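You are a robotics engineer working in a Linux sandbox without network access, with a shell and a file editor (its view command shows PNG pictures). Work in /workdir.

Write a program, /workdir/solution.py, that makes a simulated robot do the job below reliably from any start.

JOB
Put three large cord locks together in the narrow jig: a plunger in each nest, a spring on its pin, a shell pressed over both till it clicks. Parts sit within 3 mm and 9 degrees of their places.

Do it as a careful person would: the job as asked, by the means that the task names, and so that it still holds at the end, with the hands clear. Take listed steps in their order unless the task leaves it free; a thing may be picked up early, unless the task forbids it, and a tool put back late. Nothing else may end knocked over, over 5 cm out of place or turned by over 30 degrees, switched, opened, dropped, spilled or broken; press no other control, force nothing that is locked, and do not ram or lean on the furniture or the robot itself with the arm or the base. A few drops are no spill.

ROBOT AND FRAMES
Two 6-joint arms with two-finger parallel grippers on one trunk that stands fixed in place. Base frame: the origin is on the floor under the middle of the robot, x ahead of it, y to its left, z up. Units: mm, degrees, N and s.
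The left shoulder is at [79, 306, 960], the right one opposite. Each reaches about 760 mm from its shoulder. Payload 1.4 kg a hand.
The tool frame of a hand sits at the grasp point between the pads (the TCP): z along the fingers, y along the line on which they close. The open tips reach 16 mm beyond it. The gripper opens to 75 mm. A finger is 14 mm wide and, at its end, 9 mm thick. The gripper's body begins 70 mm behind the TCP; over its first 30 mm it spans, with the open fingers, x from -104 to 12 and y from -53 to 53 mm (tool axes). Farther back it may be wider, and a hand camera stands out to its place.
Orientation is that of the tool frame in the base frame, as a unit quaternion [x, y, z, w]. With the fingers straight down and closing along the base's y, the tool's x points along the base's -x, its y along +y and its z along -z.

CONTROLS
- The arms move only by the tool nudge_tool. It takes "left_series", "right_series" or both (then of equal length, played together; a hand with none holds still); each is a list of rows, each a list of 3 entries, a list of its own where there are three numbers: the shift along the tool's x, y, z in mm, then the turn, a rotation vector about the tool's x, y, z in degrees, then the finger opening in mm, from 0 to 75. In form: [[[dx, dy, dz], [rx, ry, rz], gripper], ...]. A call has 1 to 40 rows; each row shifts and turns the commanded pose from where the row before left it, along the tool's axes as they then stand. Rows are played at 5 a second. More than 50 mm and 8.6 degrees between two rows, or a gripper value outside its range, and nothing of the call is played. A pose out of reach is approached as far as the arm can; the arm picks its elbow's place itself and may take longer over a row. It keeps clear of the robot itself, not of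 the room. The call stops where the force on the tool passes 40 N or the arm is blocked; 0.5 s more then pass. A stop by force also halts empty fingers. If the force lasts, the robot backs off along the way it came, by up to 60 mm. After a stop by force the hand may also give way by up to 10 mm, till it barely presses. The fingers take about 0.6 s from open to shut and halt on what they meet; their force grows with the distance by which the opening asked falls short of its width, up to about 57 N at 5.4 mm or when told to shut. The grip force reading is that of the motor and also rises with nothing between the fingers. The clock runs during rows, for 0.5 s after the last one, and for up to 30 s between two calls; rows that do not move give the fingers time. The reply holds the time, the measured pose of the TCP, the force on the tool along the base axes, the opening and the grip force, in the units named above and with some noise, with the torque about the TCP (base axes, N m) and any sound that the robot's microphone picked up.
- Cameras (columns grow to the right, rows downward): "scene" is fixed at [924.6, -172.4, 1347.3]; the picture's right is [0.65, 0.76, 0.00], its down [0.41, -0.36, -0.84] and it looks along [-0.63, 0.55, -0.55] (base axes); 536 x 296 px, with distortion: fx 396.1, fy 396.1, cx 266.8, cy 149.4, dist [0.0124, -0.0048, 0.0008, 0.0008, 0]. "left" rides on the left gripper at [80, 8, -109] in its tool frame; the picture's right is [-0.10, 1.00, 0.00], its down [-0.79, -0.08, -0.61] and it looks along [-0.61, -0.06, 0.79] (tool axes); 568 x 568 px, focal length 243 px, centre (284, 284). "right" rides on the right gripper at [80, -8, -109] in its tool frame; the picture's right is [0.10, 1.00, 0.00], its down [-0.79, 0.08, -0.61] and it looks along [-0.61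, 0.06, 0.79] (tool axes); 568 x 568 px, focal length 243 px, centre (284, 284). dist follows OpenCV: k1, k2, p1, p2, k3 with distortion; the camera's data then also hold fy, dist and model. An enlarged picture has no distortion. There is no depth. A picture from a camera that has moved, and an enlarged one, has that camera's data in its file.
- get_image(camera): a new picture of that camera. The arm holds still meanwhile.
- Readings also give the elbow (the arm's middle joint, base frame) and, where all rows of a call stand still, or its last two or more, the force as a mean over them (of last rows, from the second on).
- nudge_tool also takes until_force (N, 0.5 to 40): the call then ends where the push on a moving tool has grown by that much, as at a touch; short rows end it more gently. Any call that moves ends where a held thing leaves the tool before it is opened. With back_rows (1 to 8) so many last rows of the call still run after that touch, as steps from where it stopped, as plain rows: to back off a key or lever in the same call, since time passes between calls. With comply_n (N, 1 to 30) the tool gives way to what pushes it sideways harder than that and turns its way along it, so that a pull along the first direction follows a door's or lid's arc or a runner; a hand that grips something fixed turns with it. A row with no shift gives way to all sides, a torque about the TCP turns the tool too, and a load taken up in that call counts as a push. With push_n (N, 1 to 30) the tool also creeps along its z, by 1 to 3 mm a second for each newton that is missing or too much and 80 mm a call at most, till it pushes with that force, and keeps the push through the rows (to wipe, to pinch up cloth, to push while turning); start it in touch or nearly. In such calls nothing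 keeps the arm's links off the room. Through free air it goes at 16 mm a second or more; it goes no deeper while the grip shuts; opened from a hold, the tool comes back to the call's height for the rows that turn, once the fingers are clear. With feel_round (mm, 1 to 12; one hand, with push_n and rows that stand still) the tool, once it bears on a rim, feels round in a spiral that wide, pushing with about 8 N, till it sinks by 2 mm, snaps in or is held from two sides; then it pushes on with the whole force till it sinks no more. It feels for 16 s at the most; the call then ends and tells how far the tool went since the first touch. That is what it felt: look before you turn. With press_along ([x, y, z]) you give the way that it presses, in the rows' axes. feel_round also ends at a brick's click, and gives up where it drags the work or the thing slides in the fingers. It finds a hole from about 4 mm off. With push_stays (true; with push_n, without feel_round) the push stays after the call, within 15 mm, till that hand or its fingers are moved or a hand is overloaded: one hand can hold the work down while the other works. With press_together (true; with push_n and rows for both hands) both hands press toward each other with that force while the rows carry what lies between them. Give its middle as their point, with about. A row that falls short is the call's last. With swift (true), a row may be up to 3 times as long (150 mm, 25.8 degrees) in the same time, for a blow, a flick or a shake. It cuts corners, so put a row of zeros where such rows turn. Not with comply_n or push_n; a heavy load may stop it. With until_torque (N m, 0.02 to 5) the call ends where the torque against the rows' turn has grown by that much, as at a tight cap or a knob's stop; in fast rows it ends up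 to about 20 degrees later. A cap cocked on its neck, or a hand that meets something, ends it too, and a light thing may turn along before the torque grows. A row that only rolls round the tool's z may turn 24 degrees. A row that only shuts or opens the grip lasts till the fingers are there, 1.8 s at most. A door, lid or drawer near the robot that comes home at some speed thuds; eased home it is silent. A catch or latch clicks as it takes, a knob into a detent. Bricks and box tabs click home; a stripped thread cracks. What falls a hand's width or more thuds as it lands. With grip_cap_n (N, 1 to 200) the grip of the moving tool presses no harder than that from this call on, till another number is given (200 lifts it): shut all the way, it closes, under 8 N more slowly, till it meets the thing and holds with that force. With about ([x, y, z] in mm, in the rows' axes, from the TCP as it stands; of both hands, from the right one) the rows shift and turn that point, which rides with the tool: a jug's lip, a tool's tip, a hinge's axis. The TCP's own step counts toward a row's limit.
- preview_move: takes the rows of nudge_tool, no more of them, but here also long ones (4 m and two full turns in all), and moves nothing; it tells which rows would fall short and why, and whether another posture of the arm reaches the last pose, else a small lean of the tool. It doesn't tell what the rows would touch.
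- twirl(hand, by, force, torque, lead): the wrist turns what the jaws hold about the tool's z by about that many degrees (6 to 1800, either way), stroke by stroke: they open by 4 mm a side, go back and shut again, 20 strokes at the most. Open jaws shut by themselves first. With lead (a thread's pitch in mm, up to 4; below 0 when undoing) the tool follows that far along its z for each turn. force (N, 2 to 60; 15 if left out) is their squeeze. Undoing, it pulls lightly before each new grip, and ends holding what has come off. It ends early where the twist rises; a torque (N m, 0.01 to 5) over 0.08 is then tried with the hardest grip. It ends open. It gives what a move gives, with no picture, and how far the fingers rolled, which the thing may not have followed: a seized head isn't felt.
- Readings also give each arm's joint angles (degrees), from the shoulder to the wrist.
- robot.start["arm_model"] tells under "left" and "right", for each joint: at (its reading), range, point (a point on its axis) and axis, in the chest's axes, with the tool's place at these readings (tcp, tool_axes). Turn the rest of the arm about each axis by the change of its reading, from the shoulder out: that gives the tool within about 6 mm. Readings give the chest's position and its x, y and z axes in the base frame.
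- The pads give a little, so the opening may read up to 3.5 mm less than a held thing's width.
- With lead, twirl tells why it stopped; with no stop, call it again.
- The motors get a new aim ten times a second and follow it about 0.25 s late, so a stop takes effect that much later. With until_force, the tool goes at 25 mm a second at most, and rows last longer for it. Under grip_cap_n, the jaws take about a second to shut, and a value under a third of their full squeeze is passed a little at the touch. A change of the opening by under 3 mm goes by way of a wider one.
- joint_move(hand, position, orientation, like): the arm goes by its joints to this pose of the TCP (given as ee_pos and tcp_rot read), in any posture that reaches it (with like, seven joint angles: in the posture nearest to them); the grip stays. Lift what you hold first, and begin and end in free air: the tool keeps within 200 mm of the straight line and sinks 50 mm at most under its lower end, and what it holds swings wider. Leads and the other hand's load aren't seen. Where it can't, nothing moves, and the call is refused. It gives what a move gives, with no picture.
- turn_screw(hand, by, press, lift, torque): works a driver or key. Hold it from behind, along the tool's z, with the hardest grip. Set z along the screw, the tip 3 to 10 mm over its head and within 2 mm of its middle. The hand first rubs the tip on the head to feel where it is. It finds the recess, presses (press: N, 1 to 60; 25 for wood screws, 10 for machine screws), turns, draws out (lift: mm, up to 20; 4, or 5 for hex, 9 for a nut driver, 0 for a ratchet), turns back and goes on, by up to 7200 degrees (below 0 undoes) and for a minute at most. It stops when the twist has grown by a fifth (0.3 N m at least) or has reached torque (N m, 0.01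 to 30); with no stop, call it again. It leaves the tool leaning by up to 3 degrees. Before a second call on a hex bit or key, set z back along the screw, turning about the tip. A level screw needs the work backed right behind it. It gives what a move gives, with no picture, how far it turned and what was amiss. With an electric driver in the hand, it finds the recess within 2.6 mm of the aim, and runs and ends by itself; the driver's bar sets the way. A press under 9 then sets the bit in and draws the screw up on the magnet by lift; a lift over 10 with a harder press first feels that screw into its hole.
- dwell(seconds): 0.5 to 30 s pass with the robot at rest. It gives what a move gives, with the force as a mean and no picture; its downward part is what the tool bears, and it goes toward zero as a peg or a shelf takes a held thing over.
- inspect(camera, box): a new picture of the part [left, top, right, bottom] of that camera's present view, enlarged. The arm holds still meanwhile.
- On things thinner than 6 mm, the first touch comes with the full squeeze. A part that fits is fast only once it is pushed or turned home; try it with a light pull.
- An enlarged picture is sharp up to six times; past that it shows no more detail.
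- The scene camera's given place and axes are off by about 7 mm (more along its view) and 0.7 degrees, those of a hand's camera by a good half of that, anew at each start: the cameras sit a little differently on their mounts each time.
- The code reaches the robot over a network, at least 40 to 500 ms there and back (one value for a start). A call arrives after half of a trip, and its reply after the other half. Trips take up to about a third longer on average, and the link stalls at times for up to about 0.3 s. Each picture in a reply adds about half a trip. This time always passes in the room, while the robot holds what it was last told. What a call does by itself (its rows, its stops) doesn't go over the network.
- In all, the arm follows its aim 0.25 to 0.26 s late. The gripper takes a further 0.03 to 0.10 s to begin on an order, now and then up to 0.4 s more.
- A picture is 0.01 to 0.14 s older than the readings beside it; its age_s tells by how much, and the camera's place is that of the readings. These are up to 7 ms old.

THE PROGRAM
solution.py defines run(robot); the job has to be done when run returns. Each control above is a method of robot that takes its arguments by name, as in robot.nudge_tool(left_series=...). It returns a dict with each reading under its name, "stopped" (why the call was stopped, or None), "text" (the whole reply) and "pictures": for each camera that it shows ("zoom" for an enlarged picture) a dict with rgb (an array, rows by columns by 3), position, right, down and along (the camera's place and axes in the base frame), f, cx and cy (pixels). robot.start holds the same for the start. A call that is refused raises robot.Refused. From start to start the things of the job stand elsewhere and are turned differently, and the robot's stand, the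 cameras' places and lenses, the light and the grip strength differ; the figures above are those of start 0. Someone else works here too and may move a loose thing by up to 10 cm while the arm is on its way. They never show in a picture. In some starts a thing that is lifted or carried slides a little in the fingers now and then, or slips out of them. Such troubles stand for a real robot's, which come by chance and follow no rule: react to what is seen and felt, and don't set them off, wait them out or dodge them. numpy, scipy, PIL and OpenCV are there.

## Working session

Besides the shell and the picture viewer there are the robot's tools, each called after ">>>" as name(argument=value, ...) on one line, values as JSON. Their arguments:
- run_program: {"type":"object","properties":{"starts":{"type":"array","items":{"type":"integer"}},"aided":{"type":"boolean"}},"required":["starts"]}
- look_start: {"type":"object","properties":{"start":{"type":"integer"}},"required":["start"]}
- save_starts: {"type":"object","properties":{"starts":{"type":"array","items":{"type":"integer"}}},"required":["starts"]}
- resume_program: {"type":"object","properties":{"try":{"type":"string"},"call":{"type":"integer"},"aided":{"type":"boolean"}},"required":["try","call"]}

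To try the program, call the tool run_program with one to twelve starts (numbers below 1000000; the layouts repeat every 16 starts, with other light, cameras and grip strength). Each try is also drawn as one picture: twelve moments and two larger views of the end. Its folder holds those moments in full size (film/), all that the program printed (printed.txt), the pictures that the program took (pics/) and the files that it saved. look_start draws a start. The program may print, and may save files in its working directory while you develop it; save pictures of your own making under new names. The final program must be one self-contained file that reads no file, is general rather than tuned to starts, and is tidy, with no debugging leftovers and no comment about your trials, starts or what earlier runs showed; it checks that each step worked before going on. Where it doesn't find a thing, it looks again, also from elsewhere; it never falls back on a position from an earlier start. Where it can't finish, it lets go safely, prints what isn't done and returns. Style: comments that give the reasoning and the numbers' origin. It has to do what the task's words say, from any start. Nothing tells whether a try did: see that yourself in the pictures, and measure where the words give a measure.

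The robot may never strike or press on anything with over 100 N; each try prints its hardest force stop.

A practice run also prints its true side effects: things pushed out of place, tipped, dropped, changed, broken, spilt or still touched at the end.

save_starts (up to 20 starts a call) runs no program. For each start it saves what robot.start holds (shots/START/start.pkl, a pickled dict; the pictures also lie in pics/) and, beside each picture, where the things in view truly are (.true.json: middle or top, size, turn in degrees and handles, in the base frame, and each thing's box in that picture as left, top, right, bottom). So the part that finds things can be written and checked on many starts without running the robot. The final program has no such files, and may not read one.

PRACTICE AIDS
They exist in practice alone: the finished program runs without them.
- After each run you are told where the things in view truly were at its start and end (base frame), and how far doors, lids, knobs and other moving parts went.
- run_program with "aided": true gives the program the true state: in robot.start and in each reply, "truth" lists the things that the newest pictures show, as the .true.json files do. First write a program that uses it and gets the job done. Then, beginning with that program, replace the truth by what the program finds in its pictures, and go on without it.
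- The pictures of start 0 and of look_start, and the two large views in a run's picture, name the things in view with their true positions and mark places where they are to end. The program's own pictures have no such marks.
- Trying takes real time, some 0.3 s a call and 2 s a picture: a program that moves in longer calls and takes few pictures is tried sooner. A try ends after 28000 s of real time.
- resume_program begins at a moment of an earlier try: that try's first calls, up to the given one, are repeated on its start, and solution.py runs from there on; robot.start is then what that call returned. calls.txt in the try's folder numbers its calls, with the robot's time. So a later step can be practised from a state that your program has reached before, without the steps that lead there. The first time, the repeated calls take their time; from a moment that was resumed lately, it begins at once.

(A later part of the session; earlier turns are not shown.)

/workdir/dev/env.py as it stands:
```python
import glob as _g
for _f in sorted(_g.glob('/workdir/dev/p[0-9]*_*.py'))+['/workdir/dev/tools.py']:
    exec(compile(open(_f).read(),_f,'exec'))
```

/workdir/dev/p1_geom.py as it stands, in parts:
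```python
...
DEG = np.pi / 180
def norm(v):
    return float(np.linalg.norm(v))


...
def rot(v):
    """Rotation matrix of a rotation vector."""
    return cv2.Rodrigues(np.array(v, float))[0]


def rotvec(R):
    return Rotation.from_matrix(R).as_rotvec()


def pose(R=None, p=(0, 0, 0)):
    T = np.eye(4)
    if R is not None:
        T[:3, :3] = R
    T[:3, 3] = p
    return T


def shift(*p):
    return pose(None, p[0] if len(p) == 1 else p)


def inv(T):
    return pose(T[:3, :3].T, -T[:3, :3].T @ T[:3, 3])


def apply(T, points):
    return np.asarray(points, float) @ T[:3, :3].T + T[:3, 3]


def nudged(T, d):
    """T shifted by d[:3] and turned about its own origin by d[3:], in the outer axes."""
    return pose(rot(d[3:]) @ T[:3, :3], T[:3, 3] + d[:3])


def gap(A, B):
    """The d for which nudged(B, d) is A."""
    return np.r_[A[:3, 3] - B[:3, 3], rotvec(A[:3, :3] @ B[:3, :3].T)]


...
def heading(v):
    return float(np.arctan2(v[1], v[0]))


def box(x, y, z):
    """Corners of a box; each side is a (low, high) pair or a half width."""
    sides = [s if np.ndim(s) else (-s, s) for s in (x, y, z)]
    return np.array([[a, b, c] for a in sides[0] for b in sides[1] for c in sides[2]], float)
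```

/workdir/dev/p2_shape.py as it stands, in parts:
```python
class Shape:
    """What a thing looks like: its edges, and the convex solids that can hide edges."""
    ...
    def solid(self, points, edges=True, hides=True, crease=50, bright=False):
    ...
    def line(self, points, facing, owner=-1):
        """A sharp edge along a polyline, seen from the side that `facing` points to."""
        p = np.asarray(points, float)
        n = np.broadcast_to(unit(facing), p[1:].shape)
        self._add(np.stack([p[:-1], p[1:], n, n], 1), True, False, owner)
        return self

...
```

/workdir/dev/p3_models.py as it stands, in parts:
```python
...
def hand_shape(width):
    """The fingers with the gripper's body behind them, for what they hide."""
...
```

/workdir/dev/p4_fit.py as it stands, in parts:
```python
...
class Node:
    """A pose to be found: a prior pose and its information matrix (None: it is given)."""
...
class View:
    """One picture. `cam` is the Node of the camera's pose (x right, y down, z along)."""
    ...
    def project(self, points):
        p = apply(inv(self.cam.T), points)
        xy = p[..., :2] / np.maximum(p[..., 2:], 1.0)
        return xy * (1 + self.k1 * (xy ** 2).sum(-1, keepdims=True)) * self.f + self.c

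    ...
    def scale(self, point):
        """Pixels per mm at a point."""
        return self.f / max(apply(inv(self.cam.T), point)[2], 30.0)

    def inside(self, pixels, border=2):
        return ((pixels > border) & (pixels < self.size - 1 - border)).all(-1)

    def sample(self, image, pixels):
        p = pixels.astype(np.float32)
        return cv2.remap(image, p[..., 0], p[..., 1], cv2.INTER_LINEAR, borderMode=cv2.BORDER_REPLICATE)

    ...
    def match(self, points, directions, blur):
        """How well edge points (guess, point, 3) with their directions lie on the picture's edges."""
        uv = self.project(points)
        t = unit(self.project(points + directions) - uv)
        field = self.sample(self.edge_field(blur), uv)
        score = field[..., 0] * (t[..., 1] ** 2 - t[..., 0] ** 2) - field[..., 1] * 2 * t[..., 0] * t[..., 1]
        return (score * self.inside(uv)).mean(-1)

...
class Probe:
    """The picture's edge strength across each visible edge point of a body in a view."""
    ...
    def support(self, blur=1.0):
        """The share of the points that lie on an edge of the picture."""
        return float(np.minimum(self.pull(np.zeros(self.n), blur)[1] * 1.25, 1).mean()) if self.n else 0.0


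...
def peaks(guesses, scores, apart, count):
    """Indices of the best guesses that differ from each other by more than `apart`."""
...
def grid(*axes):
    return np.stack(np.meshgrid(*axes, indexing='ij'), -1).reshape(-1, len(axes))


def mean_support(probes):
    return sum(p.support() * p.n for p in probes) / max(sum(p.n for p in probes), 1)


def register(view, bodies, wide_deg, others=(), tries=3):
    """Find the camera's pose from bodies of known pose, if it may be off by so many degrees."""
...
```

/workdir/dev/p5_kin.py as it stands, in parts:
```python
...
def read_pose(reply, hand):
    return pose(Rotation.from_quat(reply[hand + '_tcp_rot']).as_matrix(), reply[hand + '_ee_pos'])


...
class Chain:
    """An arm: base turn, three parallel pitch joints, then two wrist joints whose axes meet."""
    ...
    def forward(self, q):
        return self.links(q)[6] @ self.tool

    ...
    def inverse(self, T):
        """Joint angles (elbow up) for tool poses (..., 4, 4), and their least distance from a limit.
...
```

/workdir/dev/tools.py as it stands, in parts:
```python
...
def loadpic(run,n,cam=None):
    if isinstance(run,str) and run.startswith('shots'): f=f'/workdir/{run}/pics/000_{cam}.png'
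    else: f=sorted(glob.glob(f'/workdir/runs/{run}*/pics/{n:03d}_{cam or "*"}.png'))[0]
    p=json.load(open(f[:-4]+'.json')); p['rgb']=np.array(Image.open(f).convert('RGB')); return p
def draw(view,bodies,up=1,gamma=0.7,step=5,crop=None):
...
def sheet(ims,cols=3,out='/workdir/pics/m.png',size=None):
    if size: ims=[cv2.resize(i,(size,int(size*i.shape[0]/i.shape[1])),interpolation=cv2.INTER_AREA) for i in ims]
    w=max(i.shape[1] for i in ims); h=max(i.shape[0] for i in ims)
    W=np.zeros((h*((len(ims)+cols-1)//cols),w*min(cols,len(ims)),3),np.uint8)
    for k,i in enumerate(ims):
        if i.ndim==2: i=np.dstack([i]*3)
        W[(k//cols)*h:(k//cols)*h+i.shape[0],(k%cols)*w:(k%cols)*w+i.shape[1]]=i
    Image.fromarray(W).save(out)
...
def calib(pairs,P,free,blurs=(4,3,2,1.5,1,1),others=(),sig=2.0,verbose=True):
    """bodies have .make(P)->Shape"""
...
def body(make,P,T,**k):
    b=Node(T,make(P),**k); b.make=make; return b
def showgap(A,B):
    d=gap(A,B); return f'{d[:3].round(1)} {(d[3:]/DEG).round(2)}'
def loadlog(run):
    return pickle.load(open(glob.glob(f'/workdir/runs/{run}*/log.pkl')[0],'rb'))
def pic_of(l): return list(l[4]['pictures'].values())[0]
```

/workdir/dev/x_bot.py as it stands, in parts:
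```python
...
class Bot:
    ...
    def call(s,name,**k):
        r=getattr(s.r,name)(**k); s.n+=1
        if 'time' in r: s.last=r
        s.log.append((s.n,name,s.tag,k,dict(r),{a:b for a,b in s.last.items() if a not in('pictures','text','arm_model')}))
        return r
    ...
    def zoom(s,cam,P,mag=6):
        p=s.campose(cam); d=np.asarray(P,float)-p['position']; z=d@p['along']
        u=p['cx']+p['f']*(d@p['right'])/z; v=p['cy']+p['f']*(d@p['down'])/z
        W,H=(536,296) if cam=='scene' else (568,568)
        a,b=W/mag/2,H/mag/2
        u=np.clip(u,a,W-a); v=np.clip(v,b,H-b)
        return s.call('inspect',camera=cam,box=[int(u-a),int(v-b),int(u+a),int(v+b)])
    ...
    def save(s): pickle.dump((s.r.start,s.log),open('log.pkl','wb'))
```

View /workdir/pics/m.png

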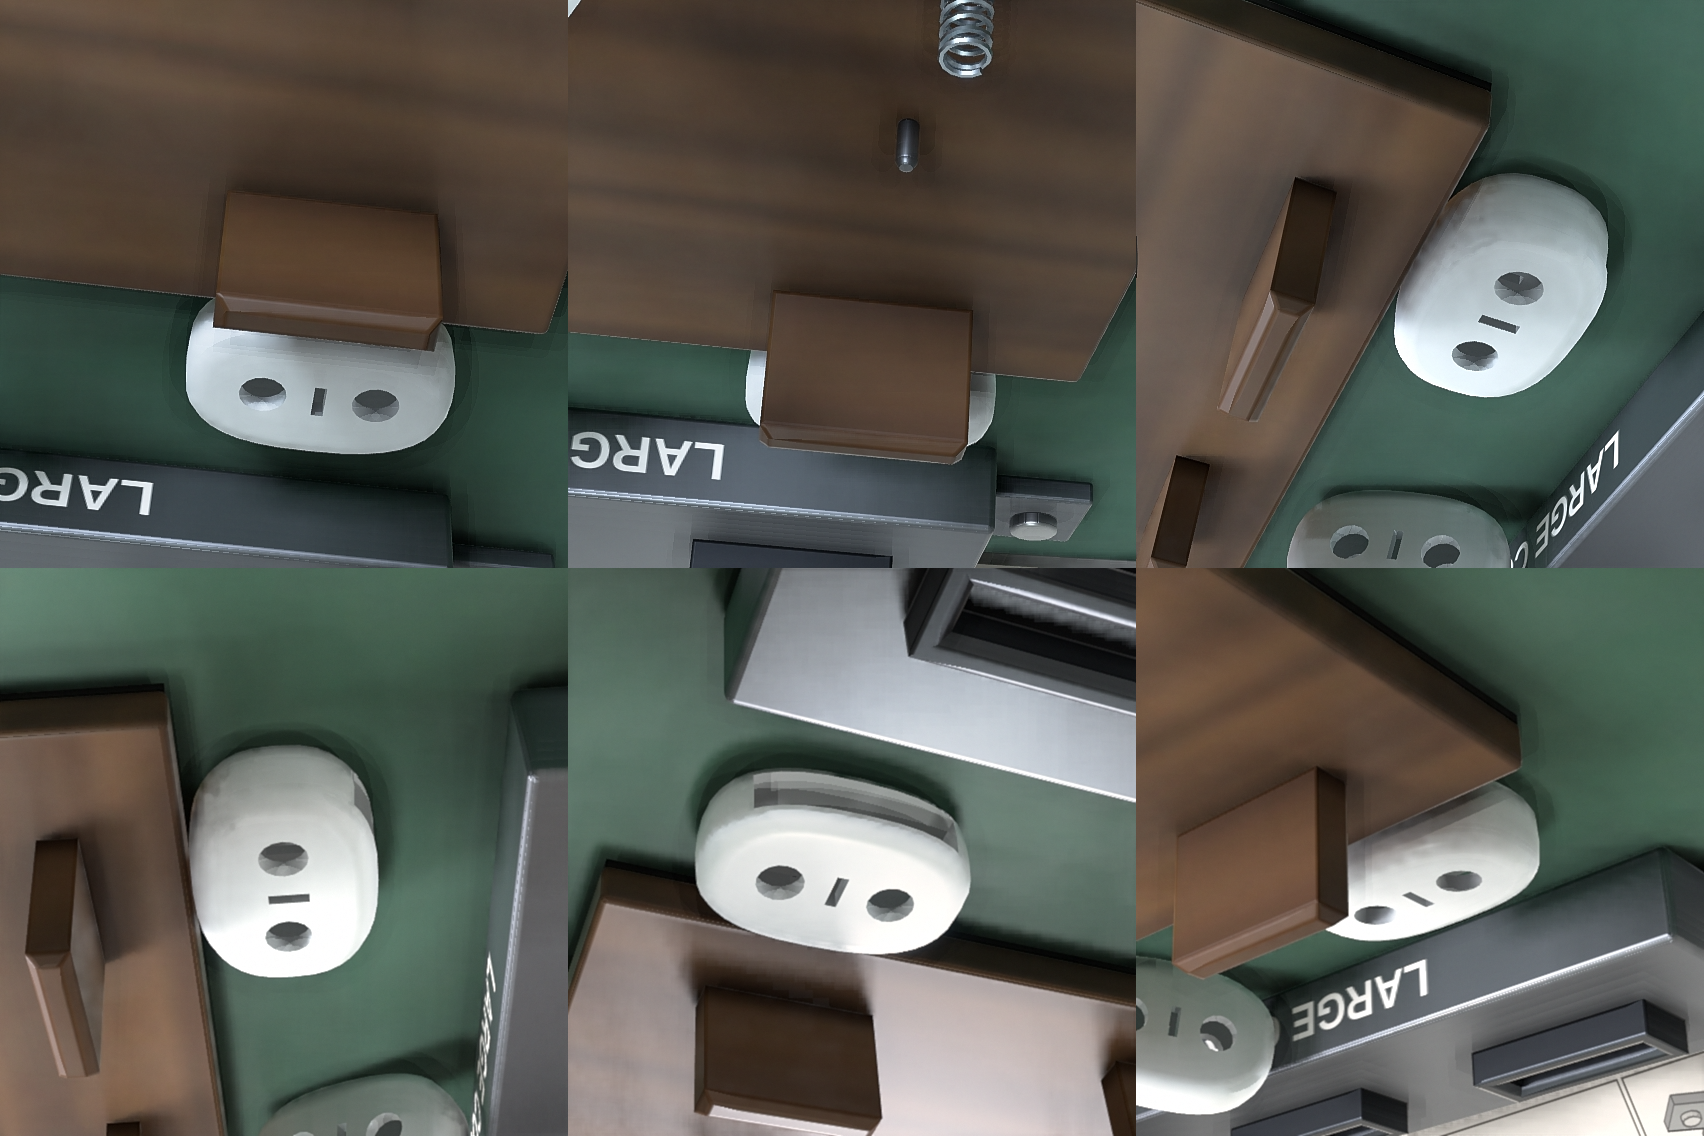

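```bash
cd /workdir/dev; cat > cal7.py <<'E'
from cal4 import *
def oval(a,b,n,y,k=40,n2=None):
    t=(np.arange(k)+.5)*2*np.pi/k; c,s=np.cos(t),np.sin(t)
    n=np.where(s>0,n,n2 or n)
    r=(np.abs(c)**n+np.abs(s)**n)**(-1/n)
    return np.c_[a*r*c,np.full(k,y),b*r*s]
def ring(x,y,z,r,k=16):
    t=np.arange(k+1)*2*np.pi/k; return np.c_[x+r*np.cos(t),np.full(k+1,y),z+r*np.sin(t)]
def mshell(P):
    s=Shape().solid(np.concatenate([oval(P['Sa']-i,P['Sb']-i,P['Sn'],g*y,n2=P['Sn2']) for g in(-1,1) for y,i in((P['Sh'],P['Si0']),(P['Sy1'],P['Si1']),(P['Sy2'],0))]),crease=180,bright=True)
    for g in(-1,1):
        y=g*P['Sh']
        for e in(-1,1): s.line(ring(e*P['Shx'],y,P['Shz'],P['Shr']),g*Y,0)
        a,z0,z1=P['Sw'],P['Sw0'],P['Sw1']
        s.line([[-a,y,z0],[a,y,z0],[a,y,z1],[-a,y,z1],[-a,y,z0]],g*Y,0)
    return s
def mplung(P):
    s=Shape().solid(np.concatenate([oval(P['Pa']-i,P['Pb']-i,P['Pn'],g*y,48,n2=P['Pn2']) for g in(-1,1) for y,i in((P['Ph'],P['Pi']),(P['Ph']-P['Pi'],0))]),crease=180,bright=True,hides=False)
    a,z0,top=P['Nw'],P['Nz'],P['Pb']; h=P['Ph']
    s.cuts=[]
    e=s.edges; mid=(e[:,0]+e[:,1])/2
    keep=~((np.minimum(abs(e[:,0,0]),abs(e[:,1,0]))<a-.5)&(mid[:,2]>0))
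    for k in('edges','sharp','bright','owner'): setattr(s,k,getattr(s,k)[keep])
    s.solid(box(P['Pa']-2.5,h-.2,(-P['Pb']+2.5,z0)),edges=False)
    for g in(-1,1): s.solid(box((g*(a+.1),g*(P['Pa']-2.5)),h-.1,(-P['Pb']+2.5,top-1.5)),edges=False)
    for g in(-1,1):
        y=g*h
        for e in(-1,1): s.line(ring(e*P['Phx'],y,P['Phz'],P['Phr']),g*Y)
        s.line([[-a,y,top-.5],[-a,y,z0],[a,y,z0],[a,y,top-.5]],g*Y)
        s.line([[g*a,-h+.5,top],[g*a,h-.5,top]],Z)
    t=np.arange(12)*np.pi/6
    s.solid(np.concatenate([np.c_[r*np.cos(t),r*np.sin(t),np.full(12,z)] for r,z in((P['pr'],z0),(P['pr'],P['pz1']),(P['pr2'],P['pz2']))]),crease=180)
    return s
P=pickle.load(open('c4.pkl','rb'))[0]
P.update(Sa=21,Sb=14,Sn=2.7,Sn2=2.7,Sh=6.5,Si0=3,Sy1=5.7,Si1=.9,Sy2=3.5,Shx=9.3,Shz=-1.5,Shr=3.7,Sw=.9,Sw0=-4.5,Sw1=1.5,
 Pa=15.5,Pb=11.7,Pn=5,Pn2=5,Ph=3,Pi=.6,Nw=3.4,Nz=1.7,Phx=9,Phz=3,Phr=3.8,pr=1.4,pz1=10,pr2=.5,pz2=12.5,ta=17.2,tb=4.7,ia=15.8,ib=3.4,ih=22.3)
st4,log4=loadlog('004')
def v4(n,deg=4):
    v=View(loadpic('004',n)); v.cam=Node(v.read,mm=8,deg=deg); v.blockers=[(hand_shape(75),inv(C4))]; return v
C4=pose(View(loadpic('004',2)).read[:3,:3]); C4=inv(read_pose(st4,'left'))@View(loadpic('004',2)).read; C4[:3,3]+=[-4.4,-1.3,-.6]
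if __name__=='__main__':
    board=body(mboard,P,shift(462,328,740)); jig=body(mjig,P,shift(462,466,740),mm=[3,3,.001],deg=[.001,.001,.3])
    pl=body(mplung,P,pose(rot(-63*DEG*Z),[480,336,760.7]),mm=1,deg=1)
    sh=body(mshell,P,pose(rot(105*DEG*Z)@rot(7*DEG*X),[412,207,754]),mm=1,deg=[8,8,1])
    G={}
    for n in(22,30,39,47,55,63,71,79,95,104,113):
        v=v4(n); ji=jig.info; jig.info=None; s=register(v,[board,jig],6); jig.info=ji; print(n,round(s,2),showgap(v.cam.T,v.read))
        zs=[v4(n+k) for k in((1,2) if n<90 else (1,2,3))]
        for z in zs: z.cam=v.cam
        G[n]=[v]+zs
    PP=[(v,b) for n in(22,30,39,47) for v in G[n][1:] for b in(pl,)]; SS=[(v,b) for n in(55,63,71,79) for v in G[n][1:] for b in(sh,)]
    ref=[(G[n][k],b) for n in G for k in range(len(G[n])) if k!=1 or n>90 for b in(board,jig)]
    fit(PP+SS+ref,blurs=(12,8,4,2))
    sheet([draw(G[n][1],[pl]) for n in(22,30,39)]+[draw(G[n][1],[sh]) for n in(55,63,71)],3)
    calib(PP+SS+ref,P,[k for k in P if k not in('bl','bw','bh') and k[0] in'SPNp'],blurs=(6,4,3,2,1.5,1),sig=1)
    calib(PP+SS+ref,P,'jl jw jh np nh oa ob ta tb ia ib ih'.split(),blurs=(2,1.5,1),sig=1)
    print(pl.T,sh.T,jig.T)
    pickle.dump((P,{n:G[n][0].cam.T for n in G},pl.T,sh.T,jig.T),open('c7.pkl','wb'))
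    c=(100,80,480,400)
    sheet([draw(G[n][1],[pl],2,crop=c) for n in(22,30,39)]+[draw(G[n][1],[sh],2,crop=c) for n in(55,63,71)]+[draw(G[n][1],[jig],2,crop=(130,60,510,380)) for n in(95,104,113)],3,size=600)
E
time python3 cal7.py | grep -v ^support
```

```text
22 0.92 [ 1.3 -0.6  0. ] [ 1.19 -1.56  0.79]
30 0.93 [ 1.3 -2.4  4.8] [ 0.37 -1.91  1.43]
39 0.94 [-3.8 -4.5  5.2] [ 0.87 -1.8   0.9 ]
47 0.92 [-0.  -5.6  1.4] [ 1.06 -2.08  0.15]
55 0.95 [-0.3 -2.9  1.8] [ 0.73 -2.37  0.71]
63 0.96 [ 1.2 -3.1  4.1] [ 0.   -2.21  1.44]
71 0.98 [-4.1 -4.5  6.7] [ 0.15 -1.91  0.5 ]
79 0.92 [ 0.  -6.7 -0.8] [ 1.39 -2.45 -0.13]
95 0.94 [ 1.1 -2.   0.7] [ 1.38 -0.99  0.85]
104 0.95 [ 1.4 -1.2 -0.2] [ 1.45 -1.38  0.66]
113 0.95 [1.3 1.5 0.6] [ 1.28 -1.19  0.83]
Sa=20.83(0.04) Sb=14.04(0.06) Sn=2.61(0.03) Sn2=2.66(0.04) Sh=6.48(0.03) Si0=2.94(0.19) Sy1=5.44(0.08) Si1=0.94(0.07) Sy2=3.48(0.11) Shx=8.73(0.04) Shz=-0.04(0.06) Shr=3.68(0.03) Sw=0.90(0.04) Sw0=-3.55(0.14) Sw1=2.59(0.15) Pa=15.33(0.03) Pb=11.40(0.04) Pn=5.21(0.14) Pn2=5.12(0.15) Ph=3.12(0.02) Pi=0.58(0.07) Nw=3.36(0.03) Nz=3.34(0.07) Phx=8.71(0.03) Phz=4.24(0.05) Phr=3.83(0.02) pr=1.37(0.03) pz1=10.88(0.27) pr2=0.58(0.15) pz2=12.95(0.22)
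jl=105.07(0.09) jw=25.98(0.02) jh=16.77(0.06) np=68.56(0.06) nh=24.09(0.07) oa=19.65(0.02) ob=7.18(0.01) ta=17.10(0.03) tb=4.94(0.02) ia=15.81(0.03) ib=3.50(0.02) ih=22.51(0.07)
[[  0.46   0.89   0.   480.08]
 [ -0.89   0.46   0.01 336.25]
 [  0.    -0.     1.   760.71]
 [  0.     0.     0.     1.  ]] [[ -0.26  -0.97   0.03 411.3 ]
 [  0.96  -0.26  -0.11 206.71]
 [  0.11   0.     0.99 755.16]
 [  0.     0.     0.     1.  ]] [[  1.     0.    -0.   462.51]
 [ -0.     1.     0.   466.21]
 [  0.    -0.     1.   740.  ]
 [  0.     0.     0.     1.  ]]
real	1m4.673s
user	1m24.057s
sys	0m1.274s
```

View /workdir/pics/m.png

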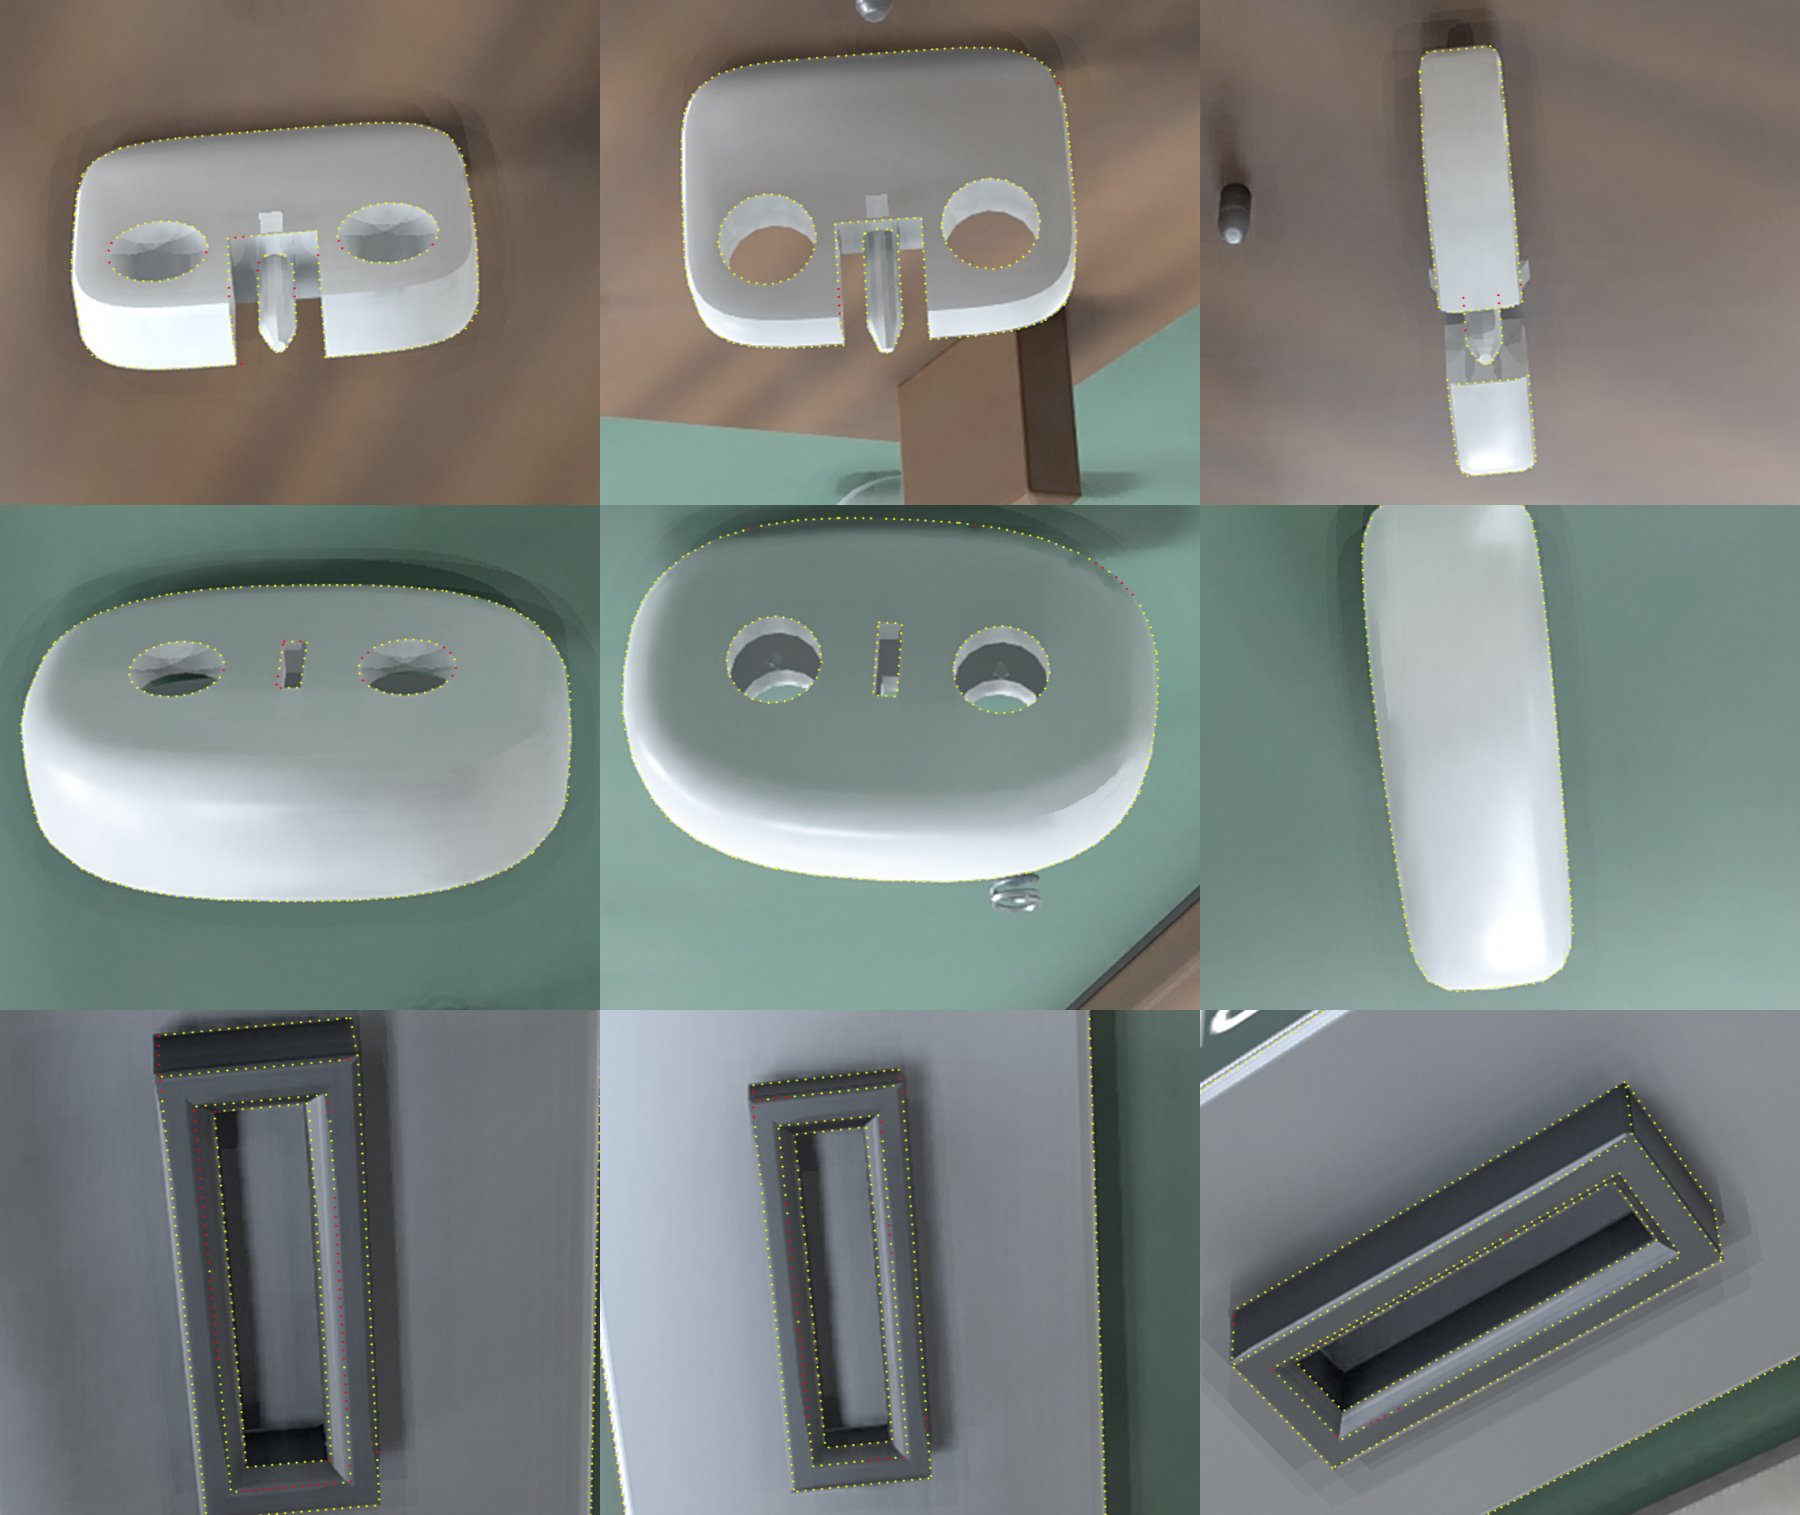

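```bash
cd /workdir/dev; cat > p3_models.py <<'E'
# ----------------------------------------------------------------------------
# The things. All sizes were measured from enlarged pictures.
# A part's frame: origin in its middle, x along its length, z up as it sits in the jig.
# The jig's and the board's: origin on the table, x along the length.
# ----------------------------------------------------------------------------
NEST_PITCH, NEST_FLOOR, NEST_RIM = 68.5, 16.8, 24.1
BOARD_TOP = 9.0
PLUNGER_HALF = np.array([15.33, 3.12, 11.4])
SHELL_HALF = np.array([20.83, 6.48, 14.04])
SPRING_HALF = np.array([2.6, 2.6, 8.4])
NOTCH_FLOOR, PIN_TIP = 3.34, 12.95
FINGER_TIP = 16.0


def rectangle(a, b, z, x=0.0):
    return [[x - a, -b, z], [x + a, -b, z], [x + a, b, z], [x - a, b, z], [x - a, -b, z]]


def oval(a, b, power, y, count=40):
    t = (np.arange(count) + 0.5) * 2 * np.pi / count
    r = (np.abs(np.cos(t)) ** power + np.abs(np.sin(t)) ** power) ** (-1 / power)
    return np.c_[a * r * np.cos(t), np.full(count, y), b * r * np.sin(t)]


def hole(x, y, z, radius):
    t = np.linspace(0, 2 * np.pi, 17)
    return np.c_[x + radius * np.cos(t), np.full(17, y), z + radius * np.sin(t)]


def disc(radius, z, count=12, x=0.0, y=0.0):
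    t = np.arange(count) * 2 * np.pi / count
    return np.c_[x + radius * np.cos(t), y + radius * np.sin(t), np.full(count, z)]


def jig_shape(detail=True):
    shape = Shape().solid(box(105.1, 26.0, (0, NEST_FLOOR)))
    # The foot of the bar lies in its own soft shadow, which would pull the fit outward.
    shape.cuts = [([-106, -27, -1], [106, 27, 0.5])]
    for side in (-1, 1):
        shape.solid(box((side * 105.1, side * 127.4), 12, (0, 3.6)))
    for x in NEST_PITCH * np.arange(-1, 2):
        shape.solid(box((x - 19.65, x + 19.65), 7.18, (NEST_FLOOR, NEST_RIM)), hides=not detail)
        if detail:
            shape.line(rectangle(17.1, 4.94, NEST_RIM, x), Z).line(rectangle(15.8, 3.5, 22.5, x), Z)
            for side in (-1, 1):
                for (a, b), (c, d) in ((((-19.65, 19.65), (3.5, 7.18)), ((-19.65, 19.65), (4.94, 7.18))),
                                       (((15.8, 19.65), (-7.18, 7.18)), ((17.1, 19.65), (-7.18, 7.18)))):
                    shape.solid(np.r_[box(a, b, (NEST_FLOOR, 22.5)), box(c, d, (NEST_FLOOR, NEST_RIM))]
                                * [side, side, 1] + [x, 0, 0], edges=False)
    return shape


# The board's holders as boxes: for shells, springs and plungers.
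BOARD_HOLDERS = [((x - a, x + a), (y - b, y + b), (BOARD_TOP, top)) for x in (-75.4, 0, 75.4)
                 for a, y, b, top in ((14.4, 46.5, 3.0, 30.5), (1.2, 2.0, 1.2, 16.5), (18.6, -43.5, 5.7, 14.9))]


def board_shape():
    shape = Shape().solid(box(110, 64, (0.8, BOARD_TOP)))
    for k, holder in enumerate(BOARD_HOLDERS):
        if k % 3 != 1:
            shape.solid(box(*holder))
    return shape


def plunger_shape():
    a, h, b = PLUNGER_HALF
    notch = 3.36
    shape = Shape().solid(np.concatenate([oval(a - inset, b - inset, 5.2, side * y, 48) for side in (-1, 1)
                                          for y, inset in ((h, 0.58), (h - 0.58, 0))]),
                          crease=180, bright=True, hides=False)
    shape.cuts = [([-notch + 0.1, -5, 10], [notch - 0.1, -1.6, 12]), ([-notch + 0.1, 1.6, 10], [notch - 0.1, 5, 12])]
    shape.solid(box(a - 2, h - 0.1, (2 - b, NOTCH_FLOOR)), edges=False)
    for side in (-1, 1):
        shape.solid(np.r_[box((side * notch, side * 10), h - 0.1, (2 - b, b - 0.4)),
                          box((side * notch, side * (a - 1)), h - 0.1, (4 - b, b - 4))], edges=False)
        y = side * h
        shape.line(hole(-8.71, y, 4.24, 3.83), side * Y).line(hole(8.71, y, 4.24, 3.83), side * Y)
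        shape.line([[-notch, y, b - 0.5], [-notch, y, NOTCH_FLOOR], [notch, y, NOTCH_FLOOR],
                    [notch, y, b - 0.5]], side * Y)
        shape.line([[side * notch, 0.5 - h, b], [side * notch, h - 0.5, b]], Z)
    return shape.solid(np.r_[disc(1.37, NOTCH_FLOOR), disc(1.37, 10.9), disc(0.58, PIN_TIP)], crease=180)


def shell_shape():
    a, h, b = SHELL_HALF
    rings = ((h, 2.94), (5.44, 0.94), (3.48, 0))
    shape = Shape().solid(np.concatenate([oval(a - inset, b - inset, 2.63, side * y)
                                          for side in (-1, 1) for y, inset in rings]), crease=180, bright=True)
    for side in (-1, 1):
        y = side * h
        shape.line(hole(-8.73, y, 0, 3.68), side * Y, 0).line(hole(8.73, y, 0, 3.68), side * Y, 0)
        shape.line([[-0.9, y, -3.55], [0.9, y, -3.55], [0.9, y, 2.6], [-0.9, y, 2.6], [-0.9, y, -3.55]],
                   side * Y, 0)
    return shape


def finger_shape(width):
    """Both fingers in the tool frame: cross-sections at three heights."""
    shape = Shape()
    cuts = ((FINGER_TIP, -5.6, 5.5, 0, 2.76), (-11.3, -28, 5.6, -0.1, 7.7), (-50, -63.5, 5.7, 1.9, 24))
    for side in (-1, 1):
        s = [box((back, front), side * (width / 2 + np.array([inner, outer])), (z, z))
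             for z, back, front, inner, outer in cuts]
        shape.solid(np.r_[s[0], s[1]], crease=180).solid(np.r_[s[1], s[2]], crease=180)
    shape.cuts = [([-200, -200, -200], [200, 200, -25]), ([-200, -200, -11.6], [200, 200, -11])]
    return shape


def hand_shape(width):
    """The fingers with the gripper's body behind them, for what they hide."""
    shape = finger_shape(width)
    for side in (-1, 1):
        shape.solid(box((-70, 8), side * (width / 2 + np.array([0, 27])), (-75, -49)), edges=False)
    return shape.solid(box((-104, 12), 56, (-110, -62)), edges=False).solid(
        box((-80, -8), 36, (-260, -100)), edges=False)


JIG, JIG_PLAIN, BOARD = jig_shape(), jig_shape(False), board_shape()
PLUNGER, SHELL = plunger_shape(), shell_shape()


E
cat > p6_find.py <<'E'
# ----------------------------------------------------------------------------
# Finding the board and the jig.
# ----------------------------------------------------------------------------
def colours(rgb):
    """Soft masks: the green mat, the brown board and the dark grey of the jig."""
    r, g, b = (cv2.GaussianBlur(rgb.astype(np.float32), (0, 0), 0.7) + 5).transpose(2, 0, 1)
    light = (r + g + b) / 3
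    green = np.clip(((g - r) / light - 0.10) / 0.12, 0, 1)
    brown = np.clip(((r - g) / light - 0.08) / 0.10, 0, 1) * np.clip(((g - b) / light + 0.02) / 0.08, 0, 1)
    grey = (np.clip((0.30 - (np.abs(g - r) + np.abs(g - b)) / light) / 0.12, 0, 1)
            * np.clip((170 - light) / 40, 0, 1))
    return green, brown, grey


def slab_guesses(view, inner, outer, z, half, count):
    """Poses on the table of a rectangle, z high, that has the colour `inner` with `outer` round it."""
    cell, reach = 5.0, 130
    steps = np.arange(-reach, reach + 1) * cell
    guesses, scores = [], []
    size = (2 * np.round(np.array(half) / cell) + 1).astype(int)
    for yaw in np.arange(0, 180, 4) * DEG:
        # Squares round the middle of the arms' common reach, along the rectangle's own axes.
        points = apply(pose(rot(Z * yaw), [450, 0, z]), grid(steps, steps, [0.0])).reshape(len(steps), -1, 3)
        uv = view.project(points)
        a, b = (view.sample(m, uv) * view.inside(uv) for m in (inner, outer))
        within, around = ([cv2.boxFilter(m, -1, tuple(int(n) for n in s[::-1]), normalize=False) for m in (a, b)]
                          for s in (size, size + 6))
        rim = np.prod(size + 6) - np.prod(size)
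        score = within[0] / np.prod(size) + (0.5 * (around[1] - within[1]) - (around[0] - within[0])) / rim
        for i, j in zip(*np.nonzero((score == cv2.dilate(score, np.ones((9, 9)))) & (score > 0.3))):
            guesses.append([*points[i, j, :2], yaw / DEG * 2])
            scores.append(score[i, j])
    if not guesses:
        return []
    guesses = np.array(guesses)
    return [pose(rot(Z * guesses[k, 2] / 2 * DEG), [*guesses[k, :2], 0])
            for k in peaks(guesses, np.array(scores), 30, count)]


def on_table(T, shape, mm=15.0, deg=8.0):
    """A node that is free to slide and turn on the level where it stands."""
    return Node(T, shape, mm=[mm, mm, 0.01], deg=[0.01, 0.01, deg])


def slide_fit(view, body, span, span_deg):
    """Search round a body's pose on its level, then fit it. Returns the support."""
    probe = Probe(view, body, [], 2, 3.0)
    if probe.n < 20:
        return 0.0
    pick = np.linspace(0, probe.n - 1, 120).astype(int)
    step = max(1.5 / view.scale(body.T[:3, 3]), span / 12)
    moves = grid(*[np.arange(-span, span + 0.1, step)] * 2, np.linspace(-span_deg, span_deg, 9) * DEG)
    R = Rotation.from_rotvec(moves[:, 2:] * Z).as_matrix().transpose(0, 2, 1)
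    points = (probe.points[pick] - body.T[:3, 3]) @ R + body.T[:3, 3] + (moves * [1, 1, 0])[:, None]
    best = moves[view.match(points, probe.directions[pick] @ R,
                            max(1, round(0.7 * step * view.scale(body.T[:3, 3])))).argmax()]
    body.T = body.prior = nudged(body.T, np.r_[best[:2], 0, 0, 0, best[2]])
    return mean_support(fit([(view, body)], blurs=(3, 2, 1), step=4.0))


E
cat > t5.py <<'E'
from env import *
import time
ims=[];out={}
for s in range(16):
    t0=time.time()
    st=pickle.load(open(f'../shots/{s}/start.pkl','rb')); v=View(st['pictures']['scene']); g,br,gr=colours(v.rgb); res=[]
    for shape,m,z,half in((BOARD,br,9,(110,64)),(JIG_PLAIN,gr,10,(110,32))):
        R=[]
        for T in slab_guesses(v,m,g,740+z,half,5):
            for flip in((0,np.pi) if shape is BOARD else (0,)):
                b=on_table(shift(0,0,740)@T@pose(rot(Z*flip)),shape); R.append((slide_fit(v,b,14,6),b))
        R.sort(key=lambda r:-r[0]); b=R[0][1]; res.append(b)
        print(s,b.T[:2,3].round(),round(heading(b.T[:3,0])/DEG),[round(r[0],2) for r in R][:4],end=' | ')
    print((inv(res[0].T)@res[1].T)[:2,3].round(),round(time.time()-t0,1))
    out[s]=[b.T for b in res]; c=v.project(res[0].T[:3,3]).astype(int)
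    ims.append(draw(v,res,2,crop=(max(c[0]-100,0),max(c[1]-90,0),c[0]+110,c[1]+60),step=3))
pickle.dump(out,open('jigs.pkl','wb')); sheet(ims,4)
E
python3 t5.py
```

```text
0 [452. 330.] 0 [0.96, 0.96, 0.96, 0.96] | 0 [451. 470.] -179 [0.97, 0.95, 0.89, 0.78] | [ -1. 140.] 3.8
1 [487.  64.] -45 [0.9, 0.9, 0.89, 0.83] | 1 [587. 166.] 135 [0.88, 0.86, 0.78, 0.53] | [ -1. 143.] 3.8
2 [449.  79.] -44 [0.91, 0.91, 0.9, 0.78] | 2 [542. 177.] 136 [0.83, 0.81, 0.8, 0.54] | [ -3. 135.] 4.0
3 [461. -55.] -45 [0.89, 0.89, 0.88, 0.81] | 3 [556.  39.] 134 [0.92, 0.92, 0.63, 0.59] | [  1. 134.] 4.1
4 [528. -60.] -46 [0.92, 0.92, 0.88, 0.87] | 4 [627.  36.] 134 [0.93, 0.92, 0.92, 0.71] | [  1. 138.] 4.2
5 [575.  -0.] -40 [0.94, 0.94, 0.94, 0.89] | 5 [644.  91.] 135 [0.91, 0.9, 0.76, 0.59] | [ -6. 115.] 4.1
6 [479. -88.] -45 [0.91, 0.9, 0.84, 0.83] | 6 [576.  11.] 135 [0.95, 0.71, 0.63, 0.53] | [ -0. 139.] 4.2
7 [370.  -1.] 180 [0.48, 0.47, 0.46, 0.46] | 7 [552. -46.] 90 [0.95, 0.94, 0.68, 0.62] | [-182.   45.] 4.0
8 [460.   3.] -49 [0.9, 0.9, 0.9, 0.85] | 8 [537.  96.] 135 [0.93, 0.92, 0.92, 0.7] | [-20. 120.] 4.2
9 [519.  66.] -45 [0.95, 0.95, 0.92, 0.86] | 9 [614. 163.] 136 [0.87, 0.86, 0.74, 0.59] | [ -2. 136.] 3.9
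10 [498. -81.] -51 [0.89, 0.88, 0.82, 0.82] | 10 [587.  -3.] 134 [0.91, 0.91, 0.52, 0.47] | [ -5. 118.] 4.1
11 [492. 277.] -1 [0.88, 0.88, 0.8, 0.8] | 11 [478. 421.] 179 [0.94, 0.94, 0.94, 0.6] | [-17. 143.] 3.8
12 [475.  85.] -91 [0.88, 0.88, 0.88, 0.83] | 12 [612.  83.] 89 [0.83, 0.55, 0.55, 0.53] | [  0. 137.] 4.0
13 [456. 277.] -1 [0.92, 0.92, 0.92, 0.85] | 13 [461. 411.] -1 [0.89, 0.89, 0.78, 0.64] | [  2. 134.] 4.2
14 [453. 285.] 0 [0.93, 0.93, 0.92, 0.87] | 14 [451. 424.] 180 [0.94, 0.93, 0.74, 0.65] | [ -2. 139.] 3.8
15 [ 478. -110.] -44 [0.93, 0.93, 0.92, 0.89] | 15 [575. -11.] 135 [0.95, 0.95, 0.94, 0.63] | [  1. 138.] 3.9
```

```bash
cd /workdir/dev; cat > t6.py <<'E'
from env import *
from x_bot_down import down
J={0:(462,466,0),1:(586,145,-45),2:(551,180,-45),3:(551,39,-45),4:(621,39,-45),5:(657,74,-45),6:(586,3,-45),7:(566,-62,-90),8:(551,110,-45),9:(621,180,-45),11:(462,416,0),12:(616,88,-90)}
st=pickle.load(open('../shots/0/start.pkl','rb')); ch={h:Chain(st,h) for h in('left','right')}
def rng(v):
    return '-' if not len(v) else f'{v.min()}..{v.max()}'
th=np.arange(-70,71,2)
for s,(x,y,yaw) in J.items():
    for k in(-1,0,1):
        p=np.array([x,y,740+38.])+k*68.5*np.array([np.cos(yaw*DEG),np.sin(yaw*DEG),0]); line=f'{s:2d} {k:2d} '
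        for h in ch:
            line+=f' |{h[0]} {norm(p[:2]-ch[h].points[0,:2]):.0f}'
            for name,a in(('F-',180),('F+',0),('Enear',-90),('Efar',90)):
                T=np.array([pose(down(yaw+a,t),p)@shift(0,0,-12) for t in th]); q,m=ch[h].inverse(T)
                ok=(m>3*DEG)&(q[:,2]>32*DEG)
                if ok.any(): line+=f' {name} {rng(th[ok])}'
        print(line)
E
cat > x_bot_down.py <<'E'
from env import *
def down(yaw,tilt=0,side=0):
    c,s=np.cos(yaw*DEG),np.sin(yaw*DEG)
    x=np.array([c,s,0]); z=np.array([0,0,-1.]); y=np.cross(z,x)
    return np.c_[x,y,z]@rot([0,tilt*DEG,0])@rot([side*DEG,0,0])
E
python3 t6.py
```

```text
 0 -1  |l 372 F- -70..24 Enear -70..42 Efar -8..70 |r 835
 0  0  |l 435 F- -70..12 Enear -70..30 Efar -16..70 |r 865
 0  1  |l 499 F- -70..-4 Enear -70..4 Efar -24..70 |r 899
 1 -1  |l 489 F- -70..-2 Enear -70..4 Efar 10..64 |r 687 Enear -70..-48
 1  0  |l 548 F- -70..-16 Enear -70..-22 Efar 4..68 |r 689 Enear -70..-50
 1  1  |l 609 F- -70..-32 Enear -70..-68 |r 698 Enear -70..-52
 2 -1  |l 448 F- -70..10 Enear -70..18 Efar 22..58 |r 689 Enear -70..-50
 2  0  |l 505 F- -70..-6 Enear -70..-2 Efar 6..66 |r 687 Enear -70..-48
 2  1  |l 565 F- -70..-22 Enear -70..-32 Efar 14..70 |r 691 Enear -70..-50
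 3 -1  |l 491 F- -70..-2 Enear -70..10 Efar -24..70 |r 588 Enear -70..-26
 3  0  |l 556 F- -70..-18 Enear -70..-44 |r 597 Enear -70..-28
 3  1  |l 622 F- -70..-34 |r 613 Enear -70..-32
 4 -1  |l 555 F- -70..-18 Enear -70..-30 Efar 12..70 |r 643 Enear -70..-38
 4  0  |l 619 F- -70..-34 |r 655 Enear -70..-42
 4  1  |l 683 F- -70..-50 |r 675 Enear -70..-48
 5 -1  |l 577 F- -70..-24 Enear -70..-40 Efar 22..70 |r 692 Enear -70..-50
 5  0  |l 638 F- -70..-40 |r 704 Enear -70..-56
 5  1  |l 701 F- -70..-58 |r 723 Enear -70..-64
 6 -1  |l 538 F- -70..-14 Enear -70..-22 Efar 2..68 |r 593 Enear -70..-26
 6  0  |l 604 F- -70..-30 |r 607 Enear -70..-30
 6  1  |l 670 F- -70..-46 |r 628 Enear -70..-36
 7 -1  |l 585 F- -70..-40 F+ 24..60 Enear -70..-26 |r 592 F- 26..54 F+ -70..-42 Enear -70..-28
 7  0  |l 622 F- -70..-52 Enear -70..-38 |r 559 F- 12..70 F+ -70..-30 Enear -70..-20
 7  1  |l 664 F- -70..-66 Enear -70..-54 |r 534 F- -2..70 F+ -70..-18 Enear -70..-14
 8 -1  |l 465 F- -70..4 Enear -70..16 Efar -6..70 |r 637 Enear -70..-36
 8  0  |l 526 F- -70..-12 Enear -70..-12 Efar -8..70 |r 640 Enear -70..-36
 8  1  |l 590 F- -70..-26 |r 649 Enear -70..-40
 9 -1  |l 517 F- -70..-10 Enear -70..-8 |r 736 Enear -70..-64
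 9  0  |l 574 F- -70..-24 Enear -70..-32 Efar 20..48 |r 738 Enear -70..-66
 9  1  |l 632 F- -70..-40 Enear -70..-70 |r 747
11 -1  |l 353 F- -66..26 Enear -70..52 Efar -22..70 |r 790
11  0  |l 418 F- -70..14 Enear -70..42 Efar -28..70 |r 821
11  1  |l 485 F- -70..-2 Enear -70..18 Efar -34..70 |r 857
12 -1  |l 574 Enear -70..-22 |r 719
12  0  |l 595 Enear -70..-28 |r 678 Enear -70..-56
12  1  |l 623 Enear -70..-36 |r 641 Enear -70..-42
```

```bash
cd /workdir/dev
cat > e3.py <<'E'
def run(robot):
    b=Bot(robot); h='left'; c=b.ch[h]; rng=np.random.default_rng(1); J=np.array([530,466,765.])
    T0=pose(down(180,-20),[520,460,800]); cmd=[b.T(h)]
    def play(Ts,hold=1):
        rows=[]
        for B in Ts:
            D=inv(cmd[0])@B; rows.append([D[:3,3].tolist(),(rotvec(D[:3,:3])/DEG).tolist(),20]); cmd[0]=B
        b.cmd=cmd[0]; r=b.call('nudge_tool',left_series=rows+[[[0,0,0],[0,0,0],20]]*hold); r['cmd']=b.log[-1][4]['cmd']=cmd[0]; return r
    A=cmd[0]; d=gap(T0,A); play([nudged(A,d*(i+1)/12) for i in range(12)])
    s=np.array([.5,-.4,-.6,-1,1,1])*DEG
    for mode in('plain','dither','same','slow'):
        b.tag=mode
        for k in range(11):
            T=shift(rng.uniform(-1.5,1.5,3))@T0; q=c.inverse(T)[0]
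            if mode=='plain': play([T])
            if mode=='dither': play([c.forward(q+s*a) for a in(1.2,-1.0,.75,-.5,.3,-.15)]+[T])
            if mode=='same': play([c.forward(q+s*a) for a in(1.5,1.5,.7)]+[T])
            if mode=='slow': play([c.forward(q+s*a) for a in(1.5,1.5,1,.6,.3,.12)]+[T],hold=3)
            b.zoom(h,J,mag=3)
    b.tag='gripper'
    b.zoom('scene',b.T(h)[:3,3]+[-80,0,70],mag=3.5)
    b.save()
E
cat p1_geom.py p5_kin.py x_bot.py e3.py > ../solution.py
cat > t7.py <<'E'
from env import *
st,log=loadlog('006'); h='left'; c=Chain(st,h)
jig=Node(shift(462,466,740),JIG); prev=None; rows={}
for i,l in enumerate(log):
    if l[1]=='inspect' and l[3]['camera']==h:
        v=View(pic_of(l)); v.cam=Node(v.read,mm=8,deg=4); Tr=read_pose(l[5],h); Cn=inv(v.read)@Tr; v.blockers=[(hand_shape(20),Cn@shift(3,1,0))]
        if prev is None: print(register(v,[jig],6)); C=Cn
        else: v.cam.T=prev@v.read
        p=fit([(v,jig)],blurs=(8,4,2,1,1)); prev=v.cam.T@inv(v.read); cmd=log[i-1][4]['cmd']
        rows.setdefault(l[2],[]).append(np.r_[gap(v.read@C,cmd)[:3],gap(v.cam.T@C,cmd)[:3],(c.inverse(v.read@C)[0]-c.inverse(cmd)[0])/DEG])
for m,R in rows.items():
    R=np.array(R)[1:]; print(m,'mean',R.mean(0),'\n   sd',R.std(0))
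print(np.array(rows['plain']))
sheet([cv2.resize(pic_of(log[-1])['rgb'],None,fx=2,fy=2),draw(v,[jig])],2)
E
```

```text
(no output)
```

>>> run_program(starts=[0])

```text
start 0: the program ran to its end; ended at 91 s after 90 calls; force stops 0; side effects: none; picture: runs/006_start0/film.png
truly, at the start (base frame, mm): large lock plunger middle [222.0, 362.0, 752.0], turned -124.0 degrees; large lock plunger middle [480.0, 336.0, 761.0], turned -63.0 degrees; large lock plunger middle [681.0, 369.0, 752.0], turned 119.0 degrees; large lock shell middle [612.0, 408.0, 754.0], turned -77.0 degrees; large lock shell middle [380.0, 417.0, 754.0], turned 70.0 degrees; large lock shell middle [412.0, 207.0, 754.0], turned 105.0 degrees; lock parts board middle [462.0, 328.0, 756.0], turned 0.0 degrees; leaflet middle [455.0, 608.0, 873.0], turned -2.0 degrees; buckle socket half middle [113.0, 328.0, 746.0], turned 2.0 degrees; buckle prong half middle [115.0, 234.0, 746.0], turned -8.0 degrees
truly, at the end (base frame, mm): large lock plunger middle [222.0, 362.0, 752.0], turned -124.0 degrees; large lock plunger middle [480.0, 336.0, 761.0], turned -63.0 degrees; large lock plunger middle [681.0, 369.0, 752.0], turned 119.0 degrees; large lock spring middle [431.0, 408.0, 748.0], turned 160.0 degrees; large lock shell middle [612.0, 408.0, 754.0], turned -77.0 degrees; large lock shell middle [380.0, 417.0, 754.0], turned 70.0 degrees; large lock shell middle [412.0, 207.0, 754.0], turned 105.0 degrees; lock parts board middle [462.0, 328.0, 756.0], turned 0.0 degrees; leaflet middle [455.0, 608.0, 873.0], turned -2.0 degrees; buckle prong half middle [115.0, 234.0, 746.0], turned -8.0 degrees; buckle socket half middle [113.0, 328.0, 746.0],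 turned 2.0 degrees; first sideboard drawer middle [935.0, 522.0, 914.0], slid to 0.0 (shut 0.0, open 300.0)
truly, parts that move: first sideboard drawer slides from 0 (shut) to 300 (open) mm: 0 at the start, 0 to 0 on the way, 0 at the end
```

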